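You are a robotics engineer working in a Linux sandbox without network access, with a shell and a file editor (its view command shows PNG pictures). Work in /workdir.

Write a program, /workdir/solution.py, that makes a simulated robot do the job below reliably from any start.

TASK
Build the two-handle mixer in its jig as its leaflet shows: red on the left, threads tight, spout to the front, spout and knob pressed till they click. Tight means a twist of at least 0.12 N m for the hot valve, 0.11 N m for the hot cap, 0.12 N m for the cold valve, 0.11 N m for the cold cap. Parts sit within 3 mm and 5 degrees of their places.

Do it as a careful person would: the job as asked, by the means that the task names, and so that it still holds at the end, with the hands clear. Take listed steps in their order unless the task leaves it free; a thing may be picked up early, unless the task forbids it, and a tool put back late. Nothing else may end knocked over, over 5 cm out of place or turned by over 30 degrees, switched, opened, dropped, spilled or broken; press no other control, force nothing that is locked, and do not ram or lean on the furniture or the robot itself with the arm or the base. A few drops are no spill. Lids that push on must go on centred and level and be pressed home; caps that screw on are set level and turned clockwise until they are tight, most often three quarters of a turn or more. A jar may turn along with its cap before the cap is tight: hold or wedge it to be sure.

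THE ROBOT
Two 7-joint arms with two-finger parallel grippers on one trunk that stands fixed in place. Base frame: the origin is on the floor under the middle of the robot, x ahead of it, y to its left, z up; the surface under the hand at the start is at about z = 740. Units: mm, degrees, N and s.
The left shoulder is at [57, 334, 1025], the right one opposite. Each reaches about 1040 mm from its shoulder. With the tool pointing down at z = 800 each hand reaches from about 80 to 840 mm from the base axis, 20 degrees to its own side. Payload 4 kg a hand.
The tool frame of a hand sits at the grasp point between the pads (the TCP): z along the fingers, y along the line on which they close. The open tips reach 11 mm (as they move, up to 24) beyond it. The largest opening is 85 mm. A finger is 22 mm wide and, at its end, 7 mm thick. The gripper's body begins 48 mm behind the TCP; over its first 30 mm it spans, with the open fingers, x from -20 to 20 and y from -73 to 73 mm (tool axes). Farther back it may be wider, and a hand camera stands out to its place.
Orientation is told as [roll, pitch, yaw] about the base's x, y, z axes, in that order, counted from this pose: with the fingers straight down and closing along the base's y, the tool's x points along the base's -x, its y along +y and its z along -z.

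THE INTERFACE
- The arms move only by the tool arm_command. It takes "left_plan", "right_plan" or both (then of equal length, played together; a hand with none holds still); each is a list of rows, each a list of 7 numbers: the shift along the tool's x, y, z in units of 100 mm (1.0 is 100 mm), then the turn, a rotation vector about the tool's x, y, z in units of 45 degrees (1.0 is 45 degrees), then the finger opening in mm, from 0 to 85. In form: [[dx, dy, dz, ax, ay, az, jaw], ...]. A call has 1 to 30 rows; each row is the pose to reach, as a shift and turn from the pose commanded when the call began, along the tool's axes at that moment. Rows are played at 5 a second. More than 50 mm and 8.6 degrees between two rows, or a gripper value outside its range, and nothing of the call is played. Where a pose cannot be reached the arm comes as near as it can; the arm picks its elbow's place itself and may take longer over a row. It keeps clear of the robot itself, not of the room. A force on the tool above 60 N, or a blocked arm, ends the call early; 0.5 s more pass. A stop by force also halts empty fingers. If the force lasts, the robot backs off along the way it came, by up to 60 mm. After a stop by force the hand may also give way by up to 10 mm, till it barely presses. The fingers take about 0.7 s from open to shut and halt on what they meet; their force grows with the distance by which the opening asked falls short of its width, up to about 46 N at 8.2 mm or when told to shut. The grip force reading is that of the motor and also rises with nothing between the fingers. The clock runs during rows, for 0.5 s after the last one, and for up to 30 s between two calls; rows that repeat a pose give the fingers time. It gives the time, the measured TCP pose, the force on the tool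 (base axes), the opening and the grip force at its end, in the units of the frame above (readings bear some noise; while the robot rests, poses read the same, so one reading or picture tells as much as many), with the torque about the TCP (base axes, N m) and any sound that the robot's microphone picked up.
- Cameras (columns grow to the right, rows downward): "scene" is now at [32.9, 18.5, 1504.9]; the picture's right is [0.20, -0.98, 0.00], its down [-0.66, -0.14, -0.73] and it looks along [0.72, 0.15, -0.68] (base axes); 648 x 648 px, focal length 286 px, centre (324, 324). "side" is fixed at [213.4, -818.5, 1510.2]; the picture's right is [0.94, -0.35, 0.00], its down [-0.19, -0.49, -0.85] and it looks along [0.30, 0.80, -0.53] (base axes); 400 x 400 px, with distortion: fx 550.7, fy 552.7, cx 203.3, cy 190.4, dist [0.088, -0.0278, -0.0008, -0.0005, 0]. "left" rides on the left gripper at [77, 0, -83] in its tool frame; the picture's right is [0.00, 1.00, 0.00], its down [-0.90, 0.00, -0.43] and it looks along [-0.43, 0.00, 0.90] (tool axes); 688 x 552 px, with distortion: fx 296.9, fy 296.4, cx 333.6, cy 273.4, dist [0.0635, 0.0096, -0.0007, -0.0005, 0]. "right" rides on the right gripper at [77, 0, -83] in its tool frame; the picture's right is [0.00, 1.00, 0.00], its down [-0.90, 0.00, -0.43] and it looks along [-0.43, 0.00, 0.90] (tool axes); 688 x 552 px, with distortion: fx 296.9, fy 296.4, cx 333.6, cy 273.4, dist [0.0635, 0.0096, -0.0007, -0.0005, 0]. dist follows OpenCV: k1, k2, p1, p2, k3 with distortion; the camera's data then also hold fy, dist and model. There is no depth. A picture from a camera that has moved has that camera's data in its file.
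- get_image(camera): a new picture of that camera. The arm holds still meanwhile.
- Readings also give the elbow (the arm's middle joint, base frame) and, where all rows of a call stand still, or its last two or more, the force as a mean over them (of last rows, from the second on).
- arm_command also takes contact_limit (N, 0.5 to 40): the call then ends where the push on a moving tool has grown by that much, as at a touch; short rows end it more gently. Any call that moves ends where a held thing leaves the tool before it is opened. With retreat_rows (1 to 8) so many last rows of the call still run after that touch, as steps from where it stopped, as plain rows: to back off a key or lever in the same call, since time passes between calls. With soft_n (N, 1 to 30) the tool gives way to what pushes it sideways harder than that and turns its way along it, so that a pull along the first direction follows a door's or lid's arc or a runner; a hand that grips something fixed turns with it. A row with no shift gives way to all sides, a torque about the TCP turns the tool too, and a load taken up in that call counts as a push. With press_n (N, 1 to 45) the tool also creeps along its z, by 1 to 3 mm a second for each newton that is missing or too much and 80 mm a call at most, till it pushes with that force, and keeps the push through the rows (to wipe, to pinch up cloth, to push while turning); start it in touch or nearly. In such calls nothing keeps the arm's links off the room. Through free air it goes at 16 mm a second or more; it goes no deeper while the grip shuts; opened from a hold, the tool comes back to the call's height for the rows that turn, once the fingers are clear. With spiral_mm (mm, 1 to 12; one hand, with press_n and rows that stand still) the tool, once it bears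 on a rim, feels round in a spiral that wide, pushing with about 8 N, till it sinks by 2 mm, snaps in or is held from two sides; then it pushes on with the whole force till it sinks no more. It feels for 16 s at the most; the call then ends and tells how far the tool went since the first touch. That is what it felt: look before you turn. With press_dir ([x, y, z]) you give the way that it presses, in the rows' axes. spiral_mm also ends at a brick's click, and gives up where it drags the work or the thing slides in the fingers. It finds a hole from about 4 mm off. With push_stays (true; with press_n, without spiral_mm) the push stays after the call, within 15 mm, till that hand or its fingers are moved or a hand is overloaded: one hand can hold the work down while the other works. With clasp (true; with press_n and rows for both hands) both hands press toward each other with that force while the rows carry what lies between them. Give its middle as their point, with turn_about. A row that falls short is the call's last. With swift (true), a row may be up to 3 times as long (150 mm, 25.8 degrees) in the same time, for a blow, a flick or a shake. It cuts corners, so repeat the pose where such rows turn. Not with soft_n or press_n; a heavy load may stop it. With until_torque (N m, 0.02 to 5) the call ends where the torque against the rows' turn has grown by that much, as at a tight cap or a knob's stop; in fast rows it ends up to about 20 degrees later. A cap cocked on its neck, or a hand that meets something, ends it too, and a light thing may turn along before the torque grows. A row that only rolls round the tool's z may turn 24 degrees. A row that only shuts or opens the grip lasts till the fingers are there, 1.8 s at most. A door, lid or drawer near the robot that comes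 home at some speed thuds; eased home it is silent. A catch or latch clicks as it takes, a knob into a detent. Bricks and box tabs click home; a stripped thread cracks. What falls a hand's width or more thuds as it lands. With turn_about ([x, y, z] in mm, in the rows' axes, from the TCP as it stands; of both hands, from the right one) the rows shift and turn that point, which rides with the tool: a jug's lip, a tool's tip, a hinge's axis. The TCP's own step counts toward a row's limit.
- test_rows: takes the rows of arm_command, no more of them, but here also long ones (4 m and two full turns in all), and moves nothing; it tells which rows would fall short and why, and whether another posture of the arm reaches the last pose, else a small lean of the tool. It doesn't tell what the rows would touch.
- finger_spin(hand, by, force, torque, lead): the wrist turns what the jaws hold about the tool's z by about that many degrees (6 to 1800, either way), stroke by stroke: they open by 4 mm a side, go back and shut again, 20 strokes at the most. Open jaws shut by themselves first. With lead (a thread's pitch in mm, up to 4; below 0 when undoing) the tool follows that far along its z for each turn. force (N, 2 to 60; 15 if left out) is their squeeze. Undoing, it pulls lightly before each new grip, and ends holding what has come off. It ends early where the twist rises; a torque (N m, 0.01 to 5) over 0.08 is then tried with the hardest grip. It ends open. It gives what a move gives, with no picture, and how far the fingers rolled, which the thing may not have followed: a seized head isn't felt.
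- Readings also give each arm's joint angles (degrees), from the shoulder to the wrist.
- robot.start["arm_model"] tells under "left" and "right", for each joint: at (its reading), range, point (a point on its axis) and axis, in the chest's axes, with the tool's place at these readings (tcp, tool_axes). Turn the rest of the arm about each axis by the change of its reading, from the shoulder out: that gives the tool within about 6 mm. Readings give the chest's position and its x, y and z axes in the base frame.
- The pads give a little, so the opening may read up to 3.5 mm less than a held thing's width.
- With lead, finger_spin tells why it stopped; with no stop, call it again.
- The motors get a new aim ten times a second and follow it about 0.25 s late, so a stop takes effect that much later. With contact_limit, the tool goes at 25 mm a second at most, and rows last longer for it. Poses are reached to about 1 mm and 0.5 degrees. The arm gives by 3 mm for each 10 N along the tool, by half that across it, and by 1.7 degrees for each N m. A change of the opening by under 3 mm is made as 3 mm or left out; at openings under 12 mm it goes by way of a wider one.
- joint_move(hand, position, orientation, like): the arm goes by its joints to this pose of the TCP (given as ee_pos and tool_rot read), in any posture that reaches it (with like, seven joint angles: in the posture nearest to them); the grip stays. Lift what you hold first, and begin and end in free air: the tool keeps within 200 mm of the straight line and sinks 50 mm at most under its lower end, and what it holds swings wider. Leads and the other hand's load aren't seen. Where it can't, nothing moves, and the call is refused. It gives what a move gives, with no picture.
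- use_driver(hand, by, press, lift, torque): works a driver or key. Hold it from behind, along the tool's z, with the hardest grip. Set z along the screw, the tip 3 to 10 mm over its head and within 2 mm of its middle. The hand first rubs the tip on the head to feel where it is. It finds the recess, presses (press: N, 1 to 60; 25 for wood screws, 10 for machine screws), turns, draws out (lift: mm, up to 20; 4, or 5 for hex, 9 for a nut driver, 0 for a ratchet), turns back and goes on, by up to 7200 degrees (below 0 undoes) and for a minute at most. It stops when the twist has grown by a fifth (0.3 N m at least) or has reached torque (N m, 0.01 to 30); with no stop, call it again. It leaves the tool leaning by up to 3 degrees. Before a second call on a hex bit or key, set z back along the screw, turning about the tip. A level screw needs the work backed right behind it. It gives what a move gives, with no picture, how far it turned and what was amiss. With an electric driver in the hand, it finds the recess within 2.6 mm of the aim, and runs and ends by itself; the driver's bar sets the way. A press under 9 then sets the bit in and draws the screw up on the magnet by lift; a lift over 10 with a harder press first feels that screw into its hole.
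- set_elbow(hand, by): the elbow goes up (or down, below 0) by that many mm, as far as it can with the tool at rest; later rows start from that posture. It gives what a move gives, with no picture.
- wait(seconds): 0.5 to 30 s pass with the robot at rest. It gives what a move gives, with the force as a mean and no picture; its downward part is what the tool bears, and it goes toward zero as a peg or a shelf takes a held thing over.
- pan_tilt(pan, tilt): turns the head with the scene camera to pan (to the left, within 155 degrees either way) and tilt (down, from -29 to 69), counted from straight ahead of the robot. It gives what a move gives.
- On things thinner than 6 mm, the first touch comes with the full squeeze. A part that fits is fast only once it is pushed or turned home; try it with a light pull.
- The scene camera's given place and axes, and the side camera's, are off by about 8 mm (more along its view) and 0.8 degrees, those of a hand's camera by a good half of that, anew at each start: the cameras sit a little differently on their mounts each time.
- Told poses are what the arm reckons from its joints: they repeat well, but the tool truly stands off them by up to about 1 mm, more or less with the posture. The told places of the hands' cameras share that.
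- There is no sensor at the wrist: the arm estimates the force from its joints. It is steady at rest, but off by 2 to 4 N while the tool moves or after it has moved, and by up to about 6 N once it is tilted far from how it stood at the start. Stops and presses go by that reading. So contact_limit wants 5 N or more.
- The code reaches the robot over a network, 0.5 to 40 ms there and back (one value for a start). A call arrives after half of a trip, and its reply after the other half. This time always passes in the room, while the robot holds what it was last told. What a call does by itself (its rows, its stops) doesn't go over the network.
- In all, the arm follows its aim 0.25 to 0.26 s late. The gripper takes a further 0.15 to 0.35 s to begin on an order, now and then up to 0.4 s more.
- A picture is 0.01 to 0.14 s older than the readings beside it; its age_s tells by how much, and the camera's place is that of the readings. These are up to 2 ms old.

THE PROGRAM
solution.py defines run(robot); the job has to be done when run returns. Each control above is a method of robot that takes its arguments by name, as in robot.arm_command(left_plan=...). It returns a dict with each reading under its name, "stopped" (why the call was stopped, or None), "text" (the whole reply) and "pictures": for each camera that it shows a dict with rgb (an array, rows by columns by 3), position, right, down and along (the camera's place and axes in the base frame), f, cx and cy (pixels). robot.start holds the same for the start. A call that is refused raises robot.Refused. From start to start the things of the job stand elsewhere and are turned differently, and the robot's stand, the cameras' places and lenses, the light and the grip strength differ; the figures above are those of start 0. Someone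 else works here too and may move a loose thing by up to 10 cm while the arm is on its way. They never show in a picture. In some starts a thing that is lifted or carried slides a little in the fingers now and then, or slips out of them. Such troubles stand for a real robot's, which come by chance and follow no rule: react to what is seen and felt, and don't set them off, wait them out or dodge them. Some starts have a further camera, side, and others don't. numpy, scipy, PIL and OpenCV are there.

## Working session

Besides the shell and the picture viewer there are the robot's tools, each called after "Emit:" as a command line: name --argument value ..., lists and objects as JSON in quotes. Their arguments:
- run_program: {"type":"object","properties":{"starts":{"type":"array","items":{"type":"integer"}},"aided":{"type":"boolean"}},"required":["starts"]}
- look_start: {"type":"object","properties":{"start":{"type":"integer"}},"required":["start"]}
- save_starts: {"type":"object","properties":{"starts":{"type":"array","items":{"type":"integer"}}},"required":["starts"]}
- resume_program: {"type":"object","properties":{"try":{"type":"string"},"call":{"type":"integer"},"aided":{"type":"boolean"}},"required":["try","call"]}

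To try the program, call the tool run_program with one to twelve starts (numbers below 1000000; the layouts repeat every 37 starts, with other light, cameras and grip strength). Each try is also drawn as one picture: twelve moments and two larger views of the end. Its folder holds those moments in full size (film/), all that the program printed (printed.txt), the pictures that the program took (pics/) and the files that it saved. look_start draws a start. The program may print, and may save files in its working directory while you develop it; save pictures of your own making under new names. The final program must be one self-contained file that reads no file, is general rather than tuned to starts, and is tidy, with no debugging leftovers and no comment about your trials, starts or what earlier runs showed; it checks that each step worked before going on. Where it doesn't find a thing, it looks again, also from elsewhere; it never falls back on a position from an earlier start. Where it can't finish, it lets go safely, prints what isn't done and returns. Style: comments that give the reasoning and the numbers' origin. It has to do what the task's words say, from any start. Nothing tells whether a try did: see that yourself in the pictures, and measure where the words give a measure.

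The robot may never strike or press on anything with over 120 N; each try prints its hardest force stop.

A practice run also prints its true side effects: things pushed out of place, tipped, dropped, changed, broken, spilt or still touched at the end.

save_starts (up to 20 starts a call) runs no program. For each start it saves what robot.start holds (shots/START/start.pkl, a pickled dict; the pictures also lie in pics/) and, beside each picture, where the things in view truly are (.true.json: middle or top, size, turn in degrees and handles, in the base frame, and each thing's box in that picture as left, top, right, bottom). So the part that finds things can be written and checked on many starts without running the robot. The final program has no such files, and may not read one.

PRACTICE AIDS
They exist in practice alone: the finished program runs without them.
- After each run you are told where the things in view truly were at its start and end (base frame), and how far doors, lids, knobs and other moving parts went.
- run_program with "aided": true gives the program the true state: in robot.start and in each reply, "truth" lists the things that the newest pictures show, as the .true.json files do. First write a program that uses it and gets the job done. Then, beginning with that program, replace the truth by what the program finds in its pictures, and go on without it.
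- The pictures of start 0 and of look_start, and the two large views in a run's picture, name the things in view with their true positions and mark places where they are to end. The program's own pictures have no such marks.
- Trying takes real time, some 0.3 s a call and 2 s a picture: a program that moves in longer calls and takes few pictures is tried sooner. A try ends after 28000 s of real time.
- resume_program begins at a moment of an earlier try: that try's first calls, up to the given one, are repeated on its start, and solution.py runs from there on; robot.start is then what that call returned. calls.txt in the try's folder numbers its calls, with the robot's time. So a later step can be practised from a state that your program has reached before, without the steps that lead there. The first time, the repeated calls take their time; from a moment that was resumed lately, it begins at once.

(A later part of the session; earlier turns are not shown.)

```bash
cd /workdir && cat src/c_arm.py src/d_scene.py
```

```text
# ------------------------------------------------------------------------------------------
# The arms.
# ------------------------------------------------------------------------------------------
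FINGERS_DOWN = np.diag([-1.0, 1.0, -1.0, 1.0])
ROW_SHIFT, ROW_TURN, ROWS = 40.0, 8.0, 30  # a little inside the stated limits
OPEN = 85.0
FOLDED = 330.0  # from shoulder to wrist; any nearer, elbow and wrist come to their ends
LOWEST_ELBOW = 1030.0  # three rows may lower it by 150 mm, and it meets the table at 810
TOUCH = 8.0  # N: twice the error of the force reading on a moving tool


class Trouble(Exception):
    """A step went otherwise than planned; it may be tried again."""


def tool_pose(position, camera_side, lean=(0.0, 0.0, 0.0)):
    """The fingers down and the camera towards a heading, then leant by a rotation vector."""
    return shifted(*position) @ turned(lean) @ turned(Z, camera_side + 180) @ FINGERS_DOWN


def side_and_lean(tool):
    lean = swing(-Z, tool[:3, 2])
    return heading(lean[:3, :3].T @ tool[:3, 0]), rotation_vector(lean)


def backed_off(tool, distance):
    return tool @ shifted(z=-distance)


def raised(pose, height):
    return shifted(z=height) @ pose


class Arm:
    def __init__(self, robot, readings, name):
        self.robot, self.readings, self.name = robot, readings, name
        self.side = 1 if name == "left" else -1
        model = readings["arm_model"][name]
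        shoulder, elbow, wrist = np.array(model["point"])[[1, 3, 5]]
        self.shoulder = shoulder + readings["chest position"]
        self.upper_arm, self.forearm, self.hand = np.linalg.norm(
            [elbow - shoulder, wrist - elbow, model["tcp"] - wrist], axis=1)
        self.stretch = self.upper_arm + self.forearm - 14  # a straight elbow stalls the arm
        self.mount, self.mount_doubt = np.eye(4), 6.0  # the camera's error, till it is known
        self.aim, self.jaw = self.pose, OPEN  # what the arm was told last; rows count from there
        self.at_work = False  # from a grip till the next move away
        self.rest_posture = None

    def call(self, control, **arguments):
        try:
            reply = getattr(self.robot, control)(**arguments)
        except self.robot.Refused as refusal:
            raise Trouble(f"a call was refused: {refusal}") from None
        self.readings.update(reply)
        if any(line.startswith("heard") and ("snap" in line or "click" in line)
               for line in reply["text"].splitlines()):
            self.readings["clicked"] = True
        return reply

    def reading(self, name):
        return np.array(self.readings[f"{self.name}_{name}"], float)

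    @property
    def gap(self):
        return float(self.reading("finger_gap"))

    @property
    def pose(self):
        roll, pitch, yaw = self.reading("tool_rot")
        return (shifted(*self.reading("ee_pos")) @ turned(Z, yaw) @ turned(Y, pitch)
                @ turned(X, roll) @ FINGERS_DOWN)

    def look(self):
        return View(self.call("get_image", camera=self.name)["pictures"][self.name], self)

    # What the arm can reach.
    def span(self, tool):
        """From the shoulder to the wrist."""
        return tool[:3, 3] - self.hand * tool[:3, 2] - self.shoulder

    def roll(self, tool):
        """About the last joint's angle: 0 with the camera on the side away from the shoulder."""
        return wrap(side_and_lean(tool)[0] - heading(self.span(tool)))

    def effort(self, tool):
        """0 for an easy pose, about 1 close to a limit, infinite beyond."""
        span, fingers = self.span(tool), tool[:3, 2]
        length, lean = np.linalg.norm(span), angle(fingers, -Z)
        if not FOLDED < length < self.stretch or lean > 92 or span[0] < 120:
            return np.inf
        out = span / length
        along = (self.upper_arm ** 2 - self.forearm ** 2 + length ** 2) / (2 * length)

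        def elbow(side):
            return along * out + np.sqrt(self.upper_arm ** 2 - along ** 2) * unit(side - side @ out * out)

        # The arm tends to swing its elbow to the side opposite to where the fingers point, and
        # can't raise it from there unless the wrist is bent well backward.
        swung = elbow(-fingers)
        backward = angle(span - swung, out) - angle(fingers, out)
        sag = -swung[2] if backward < 25 else -np.inf
        near = 1 + np.array([(length - self.stretch) / 40, (sag - 15) / 100,
                             (angle(span - elbow(Z), fingers) - 110) / 20,  # joint 6 ends at 117
                             (abs(self.roll(tool)) - 155 + lean / 3) / 60])  # joint 7 at 175
        return np.inf if near.max() > 1 else float((np.maximum(near, 0) ** 2).sum())

    def within_reach(self, tool):
        """The pose, moved level to or from the shoulder as far as the arm's length asks."""
        span = self.span(tool)
        level = span * [1, 1, 0]
        length = np.clip(np.linalg.norm(span), FOLDED, self.stretch)
        return shifted(*unit(level) * np.sqrt(max(length ** 2 - span[2] ** 2, 0)) - level) @ tool

    def way(self, start, goal, step=ROW_SHIFT):
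        """Poses from start to goal, the wrist rolling the way round that its last joint can."""
        (side, lean), (goal_side, goal_lean) = side_and_lean(start), side_and_lean(goal)
        twist = wrap(goal_side - side)
        roll = self.roll(start)
        if abs(roll) > 150:  # which end of its range the joint is at, only the reading tells
            roll = -self.side * self.reading("joint angles")[6]
        roll += twist + wrap(heading(self.span(start)) - heading(self.span(goal)))
        if abs(roll - self.roll(goal)) > 180 and abs(twist) > 10:
            twist -= 360 * np.sign(roll - self.roll(goal))
        shift = goal[:3, 3] - start[:3, 3]
        count = int(max(np.linalg.norm(shift) / step,
                        (abs(twist) + np.linalg.norm(goal_lean - lean)) / ROW_TURN)) + 1
        return [tool_pose(start[:3, 3] + t * shift, side + t * twist, lean + t * (goal_lean - lean))
                for t in np.arange(1, count + 1) / count]

    # Moves.
    def play(self, poses, **options):
        """Go through the poses. Returns why the arm stopped early, or None."""
        for first in range(0, len(poses), ROWS):
            steps = [inv(self.aim) @ pose for pose in poses[first:first + ROWS]]
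            rows = [[*(step[:3, 3] / 100).tolist(), *(rotation_vector(step) / 45).tolist(),
                     float(self.jaw)] for step in steps]
            reply = self.call("arm_command", **{f"{self.name}_plan": rows}, **options)
            stopped = reply["stopped"] or ("out of reach" if "out of reach" in reply["text"] else None)
            self.note_aim(self.aim @ steps[-1], stopped or "press_n" in options)
            if "left the tool" in (stopped or ""):
                raise Trouble("the part slipped out of the fingers")
            if stopped:
                return stopped
        return None

    def note_aim(self, told, changed):
        """The tool ends at random within about 1 mm of its aim, so the readings correct the
        reckoned aim only little by little, unless the call has changed it. They don't while
        the fingers are at work: a fixed part draws the tool off an aim that stays as it was."""
        off = inv(told) @ self.pose
        shift, turn = off[:3, 3], rotation_vector(off)
        astray = np.linalg.norm(shift) > 2.5 or np.linalg.norm(turn) > 1.5
        share = 1 if changed else 0 if self.at_work else 1 if astray else 0.25
        self.aim = told @ shifted(*share * shift) @ turned(turn, share)

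    def follow(self, poses):
        stopped = self.play(poses)
        if stopped:
            raise Trouble(f"the {self.name} arm stopped: {stopped}")

    def move(self, goal, step=ROW_SHIFT):
        self.at_work = False
        self.follow(self.way(self.aim, goal, step))

    def sweep(self, poses):
        """Go through poses in free air. A hand that leans far draws the elbow down to the table,
        so it goes a few rows at a time and the elbow is raised in between."""
        poses = [self.aim] + [self.within_reach(pose) for pose in poses]
        poses = [pose for leg in itertools.pairwise(poses) for pose in self.way(*leg, ROW_SHIFT + 5)]
        for leaning, run in itertools.groupby(poses, lambda pose: angle(pose[:3, 2], -Z) > 50):
            for rows in itertools.batched(run, 3 if leaning else ROWS):
                self.follow(rows)
                if self.reading("elbow")[2] < LOWEST_ELBOW:
                    self.call("set_elbow", hand=self.name, by=120)

    @property
    def parking(self):
        return tool_pose((340, 430 * self.side, 990), 0)

    @property
    def contorted(self):
        """Whether the wrist is bent backward or the forearm is turned over."""
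        forearm, wrist = self.reading("joint angles")[4:6]
        return wrist < 0 or abs(forearm) > 100

    def unwind(self):
        """Go to the parking place by the joints, into the posture that the arm first had there."""
        self.call("joint_move", hand=self.name, position=self.parking[:3, 3].tolist(),
                  orientation=[0, 0, 180], like=self.rest_posture.tolist())
        self.aim = self.pose

    def feel(self, goal):
        """Go slowly towards the goal till something is touched. Returns how far short it ends.
        The force reading may end the move in free air, so a touch has to repeat."""
        direction = unit(goal[:3, 3] - self.aim[:3, 3])
        for _ in range(6):
            before = self.pose[:3, 3]
            stopped = self.play(self.way(self.aim, goal, 10), contact_limit=TOUCH)
            if not stopped or direction @ (self.pose[:3, 3] - before) < 1.0:
                break
        return direction @ (goal[:3, 3] - self.pose[:3, 3])

    def grip(self, jaw):
        self.jaw, self.at_work = min(jaw, OPEN), True
        self.play([self.aim])

    @property
    def push(self):
        return self.reading("ft_force")[2]

    @property
    def bending(self):
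        """How far the tool gives way, upward and outward, for each newton that it pushes down
        with (as read off the told poses under load)."""
        return 0.55 * Z + 0.17 * unit(self.span(self.aim) * [1, 1, 0])

    @property
    def downward(self):
        return (self.aim[:3, :3].T @ -Z).tolist()

    def press(self, force, point):
        """Push straight down with this force for a moment. The rows keep the fingertips over the
        point while the arm bends, so that they don't drag the part sideways."""
        tips = apply(self.pose, tip_reach(self.gap) * Z)
        back = (point - tips - (force - self.push) * self.bending) * [1, 1, 0]
        rows = [shifted(*back * (1 - 0.7 ** k) / (1 - 0.7 ** 6)) @ self.aim for k in range(1, 7)]
        return self.play(rows, press_n=force, press_dir=self.downward)

    def spiral(self, width):
        self.play([self.aim] * 6, press_n=12, press_dir=self.downward, spiral_mm=width)

    def ease(self, at_rest):
        """Take the push off, lest the arm spring forward when the fingers open. at_rest: the
        push that was read in free air."""
        for _ in range(3):
            if self.push - at_rest > 4:
                self.move(shifted(*(self.push - at_rest) * self.bending) @ self.aim, 5)
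                self.aim = self.pose


# ------------------------------------------------------------------------------------------
# What stands where, and how near the hand may come to it.
# ------------------------------------------------------------------------------------------
AMPLE = 15.0  # a clearance beyond this is no better
HIGHEST_WAY = 1030.0  # keeps the wrist under the shelf, which hangs at z = 1390


def find_board(view):
    """The work frame from the head's picture, to about 15 mm, or None. The board is the one
    large thing on the table that is bluer than the grey room (blue to red: 1.45 times)."""
    cell = 5.0
    ratio = (view.rgb[..., 2] + 3.0) / (view.rgb[..., 0] + 3.0)
    blue = np.pad((ratio > 1.25 * np.median(ratio))[1:-1, 1:-1], 1)  # nothing beyond the border
    grid = np.stack(np.meshgrid(np.arange(200, 1150, cell), np.arange(-800, 800, cell), [0.0],
                                indexing="ij"), -1)[:, :, 0]
    size = ((BOARD_HIGH - BOARD_LOW) / cell).astype(int)
    best, work = 0.7, None  # the parts on it hide up to a fifth of it
    for yaw in range(-30, 31):
        plane = shifted(z=TABLE_TOP + BOARD_THICKNESS) @ turned(Z, yaw)
        votes = view.sample(blue, view.project(apply(plane, grid))).astype(float)
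        share = ndimage.gaussian_filter(ndimage.uniform_filter(votes, size, mode="constant"), 2)
        if share.max() > best:
            middle = grid[np.unravel_index(share.argmax(), share.shape)]
            best, work = share.max(), plane @ shifted(*middle[:2] - (BOARD_LOW + BOARD_HIGH) / 2)
    return work


class Scene:
    def __init__(self, work):
        self.work = work
        self.loose = []  # in the base frame
        # Till the tall spout is found, it is taken to point every way from its stand.
        self.keep_out = [Thing("spout", work @ shifted(*SPOUT_STAND) @ turned(Z, turn))
                         for turn in range(0, 360, 45)]
        # In the work frame, so that they go along if the board slides:
        self.board = Thing("board", np.eye(4), BOARD)
        self.fixtures = {name: Thing(name, np.eye(4), shape) for name, shape in FIXTURES.items()}
        self.mounted = {}

    def placed(self, *things):
        return [thing.at(self.work @ thing.pose) for thing in things]

    @property
    def fixed(self):
        return self.placed(*self.fixtures.values(), *self.mounted.values())

    def things(self, but=None):
        return [thing for thing in self.fixed + self.loose if not but or thing.tag is not but.tag]

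    def obstacles(self, but=None):
        if any(thing.kind == "spout" for thing in self.loose):
            self.keep_out = []
        clouds = [thing.cloud for thing in self.things(but) + self.keep_out]
        return np.vstack(clouds + [apply(self.work, LEAFLET)])

    def floor(self, points, margin=0.0):
        """The height of the board or of the table under the points."""
        xy = apply(inv(self.work), points)[..., :2]
        on_board = ((xy > BOARD_LOW - margin) & (xy < BOARD_HIGH + margin)).all(-1)
        return self.work[2, 3] - BOARD_THICKNESS * ~on_board


CORNERS = np.array(list(itertools.product((0, 1), repeat=3)))


def box_corners(boxes):
    return boxes[:, CORNERS, (0, 1, 2)].reshape(-1, 3)


def hand_clearance(tool, boxes, points):
    """The least distance from the hand to the points, up to AMPLE."""
    local = tool[:3, :3].T @ points.T - (tool[:3, 3] @ tool[:3, :3])[:, None]
    local[1] = np.abs(local[1])
    least = AMPLE
    for low, high in boxes:
        near = local[:, (local[2] > low[2] - least) & (local[2] < high[2] + least)
                     & (local[0] > low[0] - least) & (local[0] < high[0] + least)]
        outside = np.maximum(low[:, None] - near, near - high[:, None]).clip(0)
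        least = np.sqrt((outside * outside).sum(0).min(initial=least ** 2))
    return least


def floor_clearance(scene, tool, boxes):
    corners = apply(tool, box_corners(both_halves(boxes)))
    return (corners[:, 2] - scene.floor(corners, margin=8)).min()


def travel(arm, scene, goal, load=None):
    """Up, across and down to the goal, as low as is clear of everything. load: the held thing,
    in the tool's frame."""
    start, points = arm.aim, scene.obstacles()
    boxes, nearest = hand_boxes(max(arm.jaw, arm.gap)), cKDTree(points)

    def room(tool):
        least = min(hand_clearance(tool, boxes, points), floor_clearance(scene, tool, boxes) / 2)
        if load:
            cloud = apply(tool, load.cloud)
            least = min(least, (cloud[:, 2].min() - scene.work[2, 3]) / 2,
                        nearest.query(cloud, distance_upper_bound=AMPLE)[0].min())
        return least

    def clear(tool):
        """12 mm of room on the way; near its ends, about as much as they have themselves."""
        return room(tool) > min(12, *(
            there - 3 + np.abs(apply(tool, [CAMERA_IN_TOOL, Z]) - ends).max() / 10
            for ends, there in limits))

    def passable(*legs):
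        return all(clear(arm.within_reach(pose)) for leg in legs for pose in arm.way(*leg, 12))

    def way_out(end):
        """The end itself, or a pose farther back if the hand is under something there."""
        outs = (backed_off(end, back) for back in (0, 40, 80))
        return next((out for out in outs if passable((out, raised(out, 100)), (end, out))), end)

    limits = [(apply(end, [CAMERA_IN_TOOL, Z]), room(end)) for end in (start, goal)]
    first, last = way_out(start), way_out(goal)
    for height in np.arange(min(first[2, 3], last[2, 3], HIGHEST_WAY - 1), HIGHEST_WAY, 15):
        up, over = (arm.within_reach(raised(end, max(height - end[2, 3], 0))) for end in (first, last))
        if passable((up, over), (first, up), (over, last)):
            break
    else:
        raise Trouble(f"no clear way for the {arm.name} hand")
    stops = [start, first, up, over, last, goal]
    arm.sweep([pose for a, b in itertools.pairwise(stops) if np.abs(a - b).max() > 1e-6
               for pose in arm.way(a, b, 30 if load else ROW_SHIFT)])


def viewpoints(arms, scene, point, distance, count, subject=None):
    """Up to count poses of one arm that aim at the point from well different directions.
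    The camera sees the tool's axis from 50 mm beyond the TCP on, between the open fingers."""
    points, boxes = scene.obstacles(), hand_boxes(OPEN)
    screens = scene.things(subject) if subject else []
    options = []
    for arm in arms:
        back = unit((arm.shoulder - point) * [1, 1, 0])
        for lean, around in [(0, 0), (15, 0)] + list(itertools.product((25, 40), (-50, 0, 50))):
            tip = lean * np.cross(Z, apply(turned(Z, around), back))
            for roll in range(-135, 136, 45):
                tool = backed_off(tool_pose(point, heading(-back) + roll, tip), distance)
                cost = arm.effort(tool) + lean / 40 + np.linalg.norm(point - arm.shoulder) / 100
                if (cost < np.inf and hand_clearance(tool, boxes, points) >= AMPLE
                        and floor_clearance(scene, tool, boxes) > AMPLE):
                    eye = apply(tool, CAMERA_IN_TOOL)
                    if subject:
                        cost += 4 * screened(subject.sample, eye, screens).mean()
                    options.append((cost, arm, tool, unit(eye - point)))
    chosen = []
    while options and len(chosen) < count:
        chosen.append(min(options, key=lambda option: option[0] + sum(
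            3 * np.exp(-(angle(option[3], other[3]) / 30) ** 2) for other in chosen)))
        options = [option for option in options
                   if option[1] is chosen[0][1] and option is not chosen[-1]]
    return [(arm, tool) for _, arm, tool, _ in chosen]


def calibrate(arm, scene, views):
    """Fit the camera's place on the hand, and the board's place on the table, to the fixtures
    in the views. Returns how well the ports fit in the end."""
    work = scene.work
    board = apply(work, np.mgrid[-80:160:10, -300:300:10, :1].reshape(3, -1).T)
    arm.board_colour = np.median(np.vstack(
        [view.sample(view.rgb, view.project(board[view.shows(board)])) for view in views]), 0)
    spread = np.array([3, 3, 6, 0.5, 0.5, 0.5, 20, 20, 2])

    def frame(x):
        return work @ shifted(*x[6:8]) @ turned(Z, x[8])

    def mount(x):
        return shifted(*x[:3]) @ turned(x[3:6])

    def to_camera(x, view):
        return inv(view.told @ mount(x)) @ frame(x)

    def update(x):
        arm.mount, scene.work = mount(x), frame(x)
        return scene.work

    def misses(x):
        return np.r_[x / spread, np.ravel([view.pixels(apply(to_camera(x, view), point)) - seen
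                                           for view, point, seen in sightings]) / 2]

    # The small round fixtures, each sought by itself, bring the fit near; all edges finish it.
    x = np.zeros(len(spread))
    for reach in (40, 14):
        sightings = []
        for view, mark in itertools.product(views, scene.fixed[:6]):
            if view.shows(mark.centre, 20):
                (score,), (pose,) = slide(mark.shape, mark.pose[None], [view], reach)
                if score > 0.2:
                    sightings.append((view, mark.shape.centre, view.project(mark.at(pose).centre)))
        x = least_squares(misses, x, loss="soft_l1", x_scale=spread).x
        update(x)
    solve(scene.fixtures.values(), views, to_camera, x, spread, (4, 3, 3, 2, 1.5, 1.5), update,
          scene.fixed + scene.keep_out)
    arm.mount_doubt = 2.0
    return min(agreement(port, views, scene.fixed) for port in scene.fixed[:2])


def track(scene, views, load=()):
    """Refit the work frame: the board is loose, and the arm's reckoning errs with its posture."""
    work = scene.work
    centred = [thing for thing in scene.mounted.values() if thing.kind.endswith(("valve", "cap"))]

    def frame(x):
        return work @ shifted(*x[:2]) @ turned(Z, x[2])

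    x = solve([*scene.fixtures.values(), *centred], views,
              lambda x, view: inv(view.camera) @ frame(x), np.zeros(3), (1, 1, 0.05),
              (5, 3, 2, 1.5), frame, scene.things() + list(load))
    scene.work = frame(x)
```

```bash
cd /workdir && cat src/e_search.py src/f_plan.py
```

```text
# ------------------------------------------------------------------------------------------
# Finding the parts.
# ------------------------------------------------------------------------------------------
CELL = 20.0
# The turn about its axis after which a part looks the same; the round ones aren't listed.
PERIOD = {"hot valve": 60, "cold valve": 60, "handle": 90, "spout": 360}
# How each part can lie on a level top, as turns from upright. Ring and handles are the
# same both ways up.
UPRIGHT, ON_SIDE, UPSIDE_DOWN = np.eye(4), turned(Y, 90), turned(Y, 180)
LIES = {
    "hot valve": [UPRIGHT, ON_SIDE],
    "cold valve": [UPRIGHT, ON_SIDE],
    "shroud": [UPRIGHT, turned(Y, 95), UPSIDE_DOWN],
    "handle": [UPRIGHT],
    "hot cap": [UPRIGHT, ON_SIDE, UPSIDE_DOWN],
    "cold cap": [UPRIGHT, ON_SIDE, UPSIDE_DOWN],
    "rod": [turned(Y, 88)],
    "knob": [UPRIGHT, ON_SIDE, UPSIDE_DOWN],
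    "ring": [UPRIGHT, ON_SIDE],
    "spout": [turned(X, 93), turned(X, -93)],
}
# Where a part stands if it is in its holder; the spout's weight tips it by the holder's play.
STANDS = {"hot valve": (0, HOT_HOLDER), "cold valve": (0, COLD_HOLDER), "rod": (0, ROD_STAND),
          "spout": (3, SPOUT_STAND)}
LIKELY = 0.28  # a part's likeness is 0.35 to 0.8 at its true pose, and under 0.25 on clutter


def spins(kind, period):
    """Turns about z so close together that no point of the part moves by more than 6 mm."""
    count = int(period / min(20, np.degrees(6 / SHAPES[kind].radius))) + 1
    return np.array([turned(Z, period * k / count) for k in range(count)])


@cache
def attitudes(kind, tip=(0, 0, 0)):
    """The part in all its lies and headings and then tipped by a rotation vector, with its
    centre over the origin and its lowest point at z = 0."""
    shape = SHAPES[kind]
    poses = np.array([turned(tip) @ spin @ lie @ shifted(*-shape.centre) for lie in LIES[kind]
                      for spin in spins(kind, PERIOD.get(kind, 0) if abs(lie[2, 2]) > 0.9 else 360)])
    poses[:, 2, 3] = -(poses[:, 2, :3] @ shape.cloud.T).min(1)
    return poses


def resting_poses(kind, x, y):
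    """In the work frame: on the board, on the table, leaning on the board's edge, on the body."""
    inside = np.r_[(x, y) - BOARD_LOW, BOARD_HIGH - (x, y)]
    outward = np.array([-X, -Y, X, Y])[inside.argmin()]
    options = [(0, (0, 0, 0))] * bool(inside.min() > -CELL)
    options += [(-BOARD_THICKNESS, (0, 0, 0))] * bool(inside.min() < CELL)
    options += [(PLATE_TOP, (0, 0, 0))] * bool(abs(x) < 30 and abs(y) < 85)
    if abs(inside.min()) < SHAPES[kind].radius + CELL / 2:
        options += [(-BOARD_THICKNESS, tuple(tip * np.cross(Z, outward))) for tip in (12, 24, 36)]
    return np.concatenate([shifted(x, y, z) @ attitudes(kind, tip) for z, tip in options])


def views_of(points, views, known, count):
    """The views that show most of the points, from near by and from different sides."""
    middle, costs = points.mean(0), {}
    for view in views:
        if view.shows(points).mean() > 0.5:
            lost = view.hidden(points, known).mean()
            if lost < 0.5:
                costs[view] = np.linalg.norm(view.camera[:3, 3] - middle) + 600 * lost
    rays, chosen = {view: view.camera[:3, 3] - middle for view in costs}, []
    while costs and len(chosen) < count:
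        chosen.append(min(costs, key=lambda view: costs[view] + sum(
            150 * np.exp(-(angle(rays[view], rays[other]) / 20) ** 2) for other in chosen)))
        del costs[chosen[-1]]
    return chosen


def busy_cells(scene, views, known):
    """A grid over the table, in the work frame, and where all views show something unknown."""
    grid = np.moveaxis(np.mgrid[-400:201:CELL, -600:601:CELL, 5:6], 0, -1)[:, :, 0]
    points = apply(scene.work, grid.reshape(-1, 3))
    strange = np.full((len(views), len(points)), np.inf)
    for row, view in zip(strange, views):
        seen = (~view.hidden(points, known)
                & (np.linalg.norm(points - view.camera[:3, 3], axis=1) < 480))
        row[seen] = view.strangeness(known + scene.placed(scene.board), points[seen])
    count = np.isfinite(strange).sum(0)
    most = np.sort(strange, 0)[count // 3, np.arange(len(points))]  # a third may be in shadow
    return grid, ((count > 1) & (most > 0.4)).reshape(grid.shape[:2])


def plausibility(thing, scene):
    """Parts neither float nor sink into the table, and more often stand upright than not."""
    cloud = thing.cloud
    floor = scene.floor(cloud, margin=-2)
    gap = (cloud[:, 2] - floor).min()
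    if gap > 3:
        gap = min(gap, cKDTree(scene.obstacles(thing)).query(cloud)[0].min() - 1.5)
    return np.exp(-(gap / 6) ** 2) * (1.1 if tilt(thing.pose) < 50 else 1.0)


def candidates(kind, trials, views, scene):
    """The part fitted to the few places where it matches best, with its likeness there.
    A trial is a list of poses round one place and how far to slide them."""
    shape, known, rough = SHAPES[kind], scene.things(), []
    for poses, reach in trials:
        near = views_of(np.vstack([apply(pose, shape.sample[k::8]) for k, pose in enumerate(
            poses[np.linspace(0, len(poses) - 1, 8).astype(int)])]), views, known, 3)
        if len(near) > 1:
            scores, poses = slide(shape, poses, near, reach)
            rough += [(scores[k], Thing(kind, poses[k]), near) for k in np.argsort(-scores)[:3]]
    tried, found = [], []
    for score, thing, near in sorted(rough, key=lambda entry: -entry[0]):
        close = [other for other in tried if np.linalg.norm(other.centre - thing.centre) < 15]
        if score > 0.1 and len(tried) < 12 and len(close) < 3:
            tried.append(thing)
            near = views_of(thing.sample, views, known, 4) or near
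            thing = refine(thing, near, known, (3, 3, 2, 8, 8, 8))
            found.append((likeness(thing, near, known) * plausibility(thing, scene), thing))
    return found


def overlap(a, b):
    """The share of the smaller thing that lies in or right at the other."""
    small, large = sorted((a, b), key=lambda thing: len(thing.shape.cloud))
    return (cKDTree(large.cloud).query(small.cloud, distance_upper_bound=4)[0] < 4).mean()


def search(kinds, scene, views):
    """Add to the scene what the views show of these parts."""
    missing = list(kinds)

    def adopt(trials, enough):
        found = [pair for kind in trials for pair in candidates(kind, trials[kind], views, scene)]
        for score, thing in sorted(found, key=lambda pair: -pair[0]):
            if (score > enough and thing.kind in missing
                    and all(overlap(thing, other) < 0.25 for other in scene.loose)):
                scene.loose.append(thing)
                missing.remove(thing.kind)

    adopt({kind: [(scene.work @ shifted(*place) @ turned(Z, start) @ spins(kind, 30)
                   @ turned(Y, droop), 2) for start in range(0, PERIOD.get(kind, 30), 30)]
           for kind, (droop, place) in STANDS.items() if kind in missing}, 0.75 * LIKELY)
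    grid, busy = busy_cells(scene, views, scene.things())
    adopt({kind: [(scene.work @ resting_poses(kind, x, y), CELL / 2) for x, y, _ in grid[
        ndimage.maximum_filter(busy, 1 + 2 * int(SHAPES[kind].radius / 2 / CELL))]]
           for kind in missing}, LIKELY)


def settled(part):
    """A part that seems to lean by a few degrees, the error of its fit, stands flat: leaning on
    the board's edge or on a peg, it would lean by 12 or more."""
    axis = part.pose[:3, 2] * np.sign(part.pose[2, 2])
    if part.kind in ("rod", "spout") or angle(axis, Z) > 7:
        return part
    return part.at(turned_about(part.centre, rotation_vector(swing(axis, Z))) @ part.pose)


def relocate(part, scene, views):
    """The part as close views show it, if it is still about where it was; else None."""
    x, y, _ = apply(inv(scene.work), part.centre)
    scene.loose.remove(part)
    trials = [(part.pose[None], 4), (scene.work @ resting_poses(part.kind, x, y), 6)]
    score, found = max(candidates(part.kind, trials, views, scene), key=lambda pair: pair[0],
                       default=(0, None))
    if score > 0.8 * LIKELY:
        scene.loose.append(settled(found))
        return scene.loose[-1]
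    return None


def best_fit(thing, poses, views, others, **how):
    """The thing refined from whichever of the poses ends best."""
    fits = [refine(thing.at(pose), views, others, **how) for pose in poses]
    return max(fits, key=lambda fit: agreement(fit, views, others))


# ------------------------------------------------------------------------------------------
# Choosing how to take a part. The pads always close across its axis; the hand may come in along
# that axis or at a slant to it. A slant brings far places within reach, and it stands a lying
# part up: the hand leans one way to take it and the other way to set it down.
# ------------------------------------------------------------------------------------------
class Grip(NamedTuple):
    narrow: float        # the part's width between the pads, from
    wide: float          # to
    low: float           # the stretch of its axis that the pads may cover, from
    high: float          # to
    slant: float = 180   # the most that the hand may slant from that axis
    play: float = 10     # how much wider the fingers open
    cost: float = 0


VALVE_GRIP = Grip(22, 25.4, 14, 30, play=8)  # across the flats, or the corners if it lies
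CAP_GRIP = Grip(24, 24, 2, 12)
GRIPS = {
    "hot valve": [VALVE_GRIP],
    "cold valve": [VALVE_GRIP],
    "shroud": [Grip(38.5, 41.5, 17, 31)],
    "handle": [Grip(30, 41, 4, 12, slant=15, play=7)],  # between the arms, which centre it
    "hot cap": [CAP_GRIP],
    "cold cap": [CAP_GRIP],
    "rod": [Grip(10, 10, 80, 86, slant=40), Grip(5, 5, 55, 69, play=14, cost=0.5)],
    "knob": [Grip(15, 15, 3, 15)],
    "ring": [Grip(42, 42, 4, 14, play=8)],
    "spout": [Grip(18, 18, 60, 80, play=14), Grip(18, 18, 85, 105, play=14)],
}
SLANTS = [0, 5, -5, 15, -15, *range(10, 181, 10), *range(-170, 0, 10)]
APPROACH, LIFT = 40.0, 35.0  # LIFT frees a part from the deepest holder


@cache
def grasps(grip, slant):
    """Tool poses in a part's frame that close along its y axis, with their costs, best first.
    A grasp is good if the grip's stretch lies 4 mm or more inside the pads' edges."""
    line, tip = np.linspace(grip.low * Z, grip.high * Z, 9), tip_reach(grip.narrow)
    found = []
    for depth, aside in itertools.product(np.arange(1, 14, 1.5), (0, -3, 3, -6, 6)):
        tool = (shifted(*line[4]) @ turned(Y, slant) @ FINGERS_DOWN
                @ shifted(aside, 0, depth - tip))
        x, _, z = apply(inv(tool), line).T
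        hold = np.clip(np.minimum(PAD_HALF_WIDTH - abs(x), tip - z) / 4, 0, 1).mean()
        if hold > 0.35 and abs(slant) <= grip.slant and not (aside and abs(slant) < 20):
            found.append((grip.cost + 3 * (1 - hold) + abs(aside) / 30, tool))
    return sorted(found, key=lambda pair: pair[0])


@cache
def gripping_hand(grip):
    """The open hand and the shut pads, whose tips reach farthest."""
    return np.vstack([hand_boxes(grip.wide + grip.play), hand_boxes(grip.narrow)[:1]])


def spun(pose, turns):
    return [pose @ turned(Z, turn) for turn in turns]


def gripping_frames(part):
    """The part's frame, turned about its axis to each way in which the pads can close on it."""
    if part.kind == "handle":
        return spun(part.pose, range(45, 360, 90))
    if "valve" in part.kind and tilt(part.pose) < 45:
        return spun(part.pose, range(30, 360, 60))
    level = heading(part.pose[2, :3])  # at this turn the y axis is level
    return spun(part.pose, level + np.arange(0, 360, 10))


def any_hold(part):
    """A grip and its frames for a part that only has to be fetched out of an awkward place: the
    pads close on it level, from any side, as if it were a drum standing there."""
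    usual = GRIPS[part.kind][0]
    middle, cloud = apply(part.pose, (usual.low + usual.high) / 2 * Z), part.cloud
    radii = np.linalg.norm((cloud - middle)[:, :2], axis=1)
    heights = cloud[radii < 36, 2]
    grip = Grip(7, round(2 * radii[radii < 36].max()), 3, round(min(np.ptp(heights) - 3, 14)), 65)
    return [grip], spun(shifted(*middle[:2], heights.min()), range(0, 360, 15))


def strain(arm, tool, rise):
    """How awkward the pose is, with the moves straight up and straight back from it."""
    lean = angle(tool[:3, 2], -Z)
    if lean > 92:
        return np.inf
    effort = max(map(arm.effort, (tool, raised(tool, rise), backed_off(tool, APPROACH))))
    return effort + (lean / 50) ** 2 + abs(tool[1, 3] - arm.shoulder[1]) / 1000


def crowding(scene, points, tool, grip, rise):
    """A cost that grows as the hand, open or shut, comes near the floor or the points, at this
    pose or on the way straight up from it."""
    boxes = gripping_hand(grip)
    floor, room = floor_clearance(scene, tool, boxes), AMPLE
    for height in np.arange(0, rise, 25):
        if floor > 0.8 and room > 1:
            room = min(room, hand_clearance(raised(tool, height), boxes, points))
    return 1 / floor + 4 / room if floor > 0.8 and room > 1 else np.inf


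def spares(part, tool, grip):
    """Whether the hand comes in and shuts without touching the part anywhere but in the grip."""
    cloud, wide_open = part.cloud, hand_boxes(grip.wide + grip.play)
    checks = [(0, hand_boxes(grip.wide + 2), 0.3), (0, wide_open, 1), (20, wide_open, 1),
              (0, wide_open[4:], 8), (APPROACH, wide_open[4:], 8)]
    return all(hand_clearance(backed_off(tool, back), boxes, cloud) > least
               for back, boxes, least in checks)


class Berths:
    """Places where a part may be set down: frames with their z axis along the part's, each with
    a cost. rise is how far above them the way down begins. With front, it matters where the
    part's x axis ends up."""

    def __init__(self, frames, costs, rise, front=None):
        self.frames, self.rise, self.front = frames, rise, front
        self.costs = np.broadcast_to(costs, len(frames))

    def misfit(self, pose):
        return 0 if self.front is None else (angle(pose[:3, 0], self.front) / 40) ** 2

    def ranked(self, arm, grasp):
        """The reachable frames with their costs, cheapest first. The camera should look down on
        the work, since it guides the last millimetres."""
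        found = []
        for frame, cost in zip(self.frames, self.costs):
            tool = frame @ grasp
            cost += strain(arm, tool, self.rise)
            if cost < np.inf:
                glance = angle(apply(tool, CAMERA_IN_TOOL) - tool[:3, 3], Z)
                found.append((cost + max(glance - 55, 0) / 30, frame))
        return sorted(found, key=lambda pair: pair[0])


def usable(ranked, extra_cost, slack):
    """The ranked frames with their extra cost added, but for those that can't be near the best."""
    found, best = [], np.inf
    for cost, frame in ranked:
        if cost < best + slack:
            cost += extra_cost(frame)
            best = min(best, cost)
            found += [(cost, frame)] * bool(cost < np.inf)
    return found


class Plan(NamedTuple):
    cost: float
    arm: Arm
    grip: Grip
    grasp: np.ndarray  # the tool in either of the next two frames
    take: np.ndarray
    put: np.ndarray


def plan_move(arms, scene, part, berths, hold=None):
    """The easiest way for one of the arms to bring the part to one of the berths, or None.
    hold: other grips and frames than its usual ones."""
    points = scene.obstacles(part)
    here = points[np.linalg.norm(points - part.centre, axis=1) < 300]
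    there = points[cKDTree([frame[:3, 3] for frame in berths.frames]).query(points)[0] < 300]
    grips, frames = hold or (GRIPS[part.kind], gripping_frames(part))
    options = []
    for arm, grip, slant in itertools.product(arms, grips, SLANTS):
        for _, grasp in grasps(grip, slant)[:1]:
            takes = sorted(((strain(arm, frame @ grasp, LIFT)
                             + angle(frame[:3, :3] @ grasp[:3, 0], arm.pose[:3, 0]) / 400, frame)
                            for frame in frames), key=lambda pair: pair[0])
            puts = takes[0][0] < np.inf and berths.ranked(arm, grasp)
            if puts:
                options.append((takes[0][0] + puts[0][0], arm, grip, slant, takes, puts))
    # Clearances take long to reckon, so the search ends with the first few good plans.
    plans, slack = [], 3 * (berths.front is not None)
    for bound, arm, grip, slant, takes, puts in sorted(options, key=lambda option: option[0]):
        found = []
        for grasp_cost, grasp in grasps(grip, slant):
            if len(found) == 3 or any(bound + grasp_cost + 0.5 > plan.cost for plan in plans):
                break

            def taking(frame):
                cost = crowding(scene, here, frame @ grasp, grip, LIFT)
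                return cost if cost < np.inf and spares(part, frame @ grasp, grip) else np.inf

            good_takes = usable(takes, taking, slack)
            good_puts = good_takes and usable(
                puts, lambda frame: crowding(scene, there, frame @ grasp, grip, berths.rise), slack)
            pairs = [Plan(grasp_cost + take_cost + put_cost
                          + berths.misfit(put @ inv(take) @ part.pose), arm, grip, grasp, take, put)
                     for (take_cost, take), (put_cost, put) in itertools.product(good_takes, good_puts)]
            found += sorted(pairs, key=lambda plan: plan.cost)[:1]
        plans += sorted(found, key=lambda plan: plan.cost)[:1]
        if len(plans) == 5:
            break
    return min(plans, key=lambda plan: plan.cost, default=None)
```

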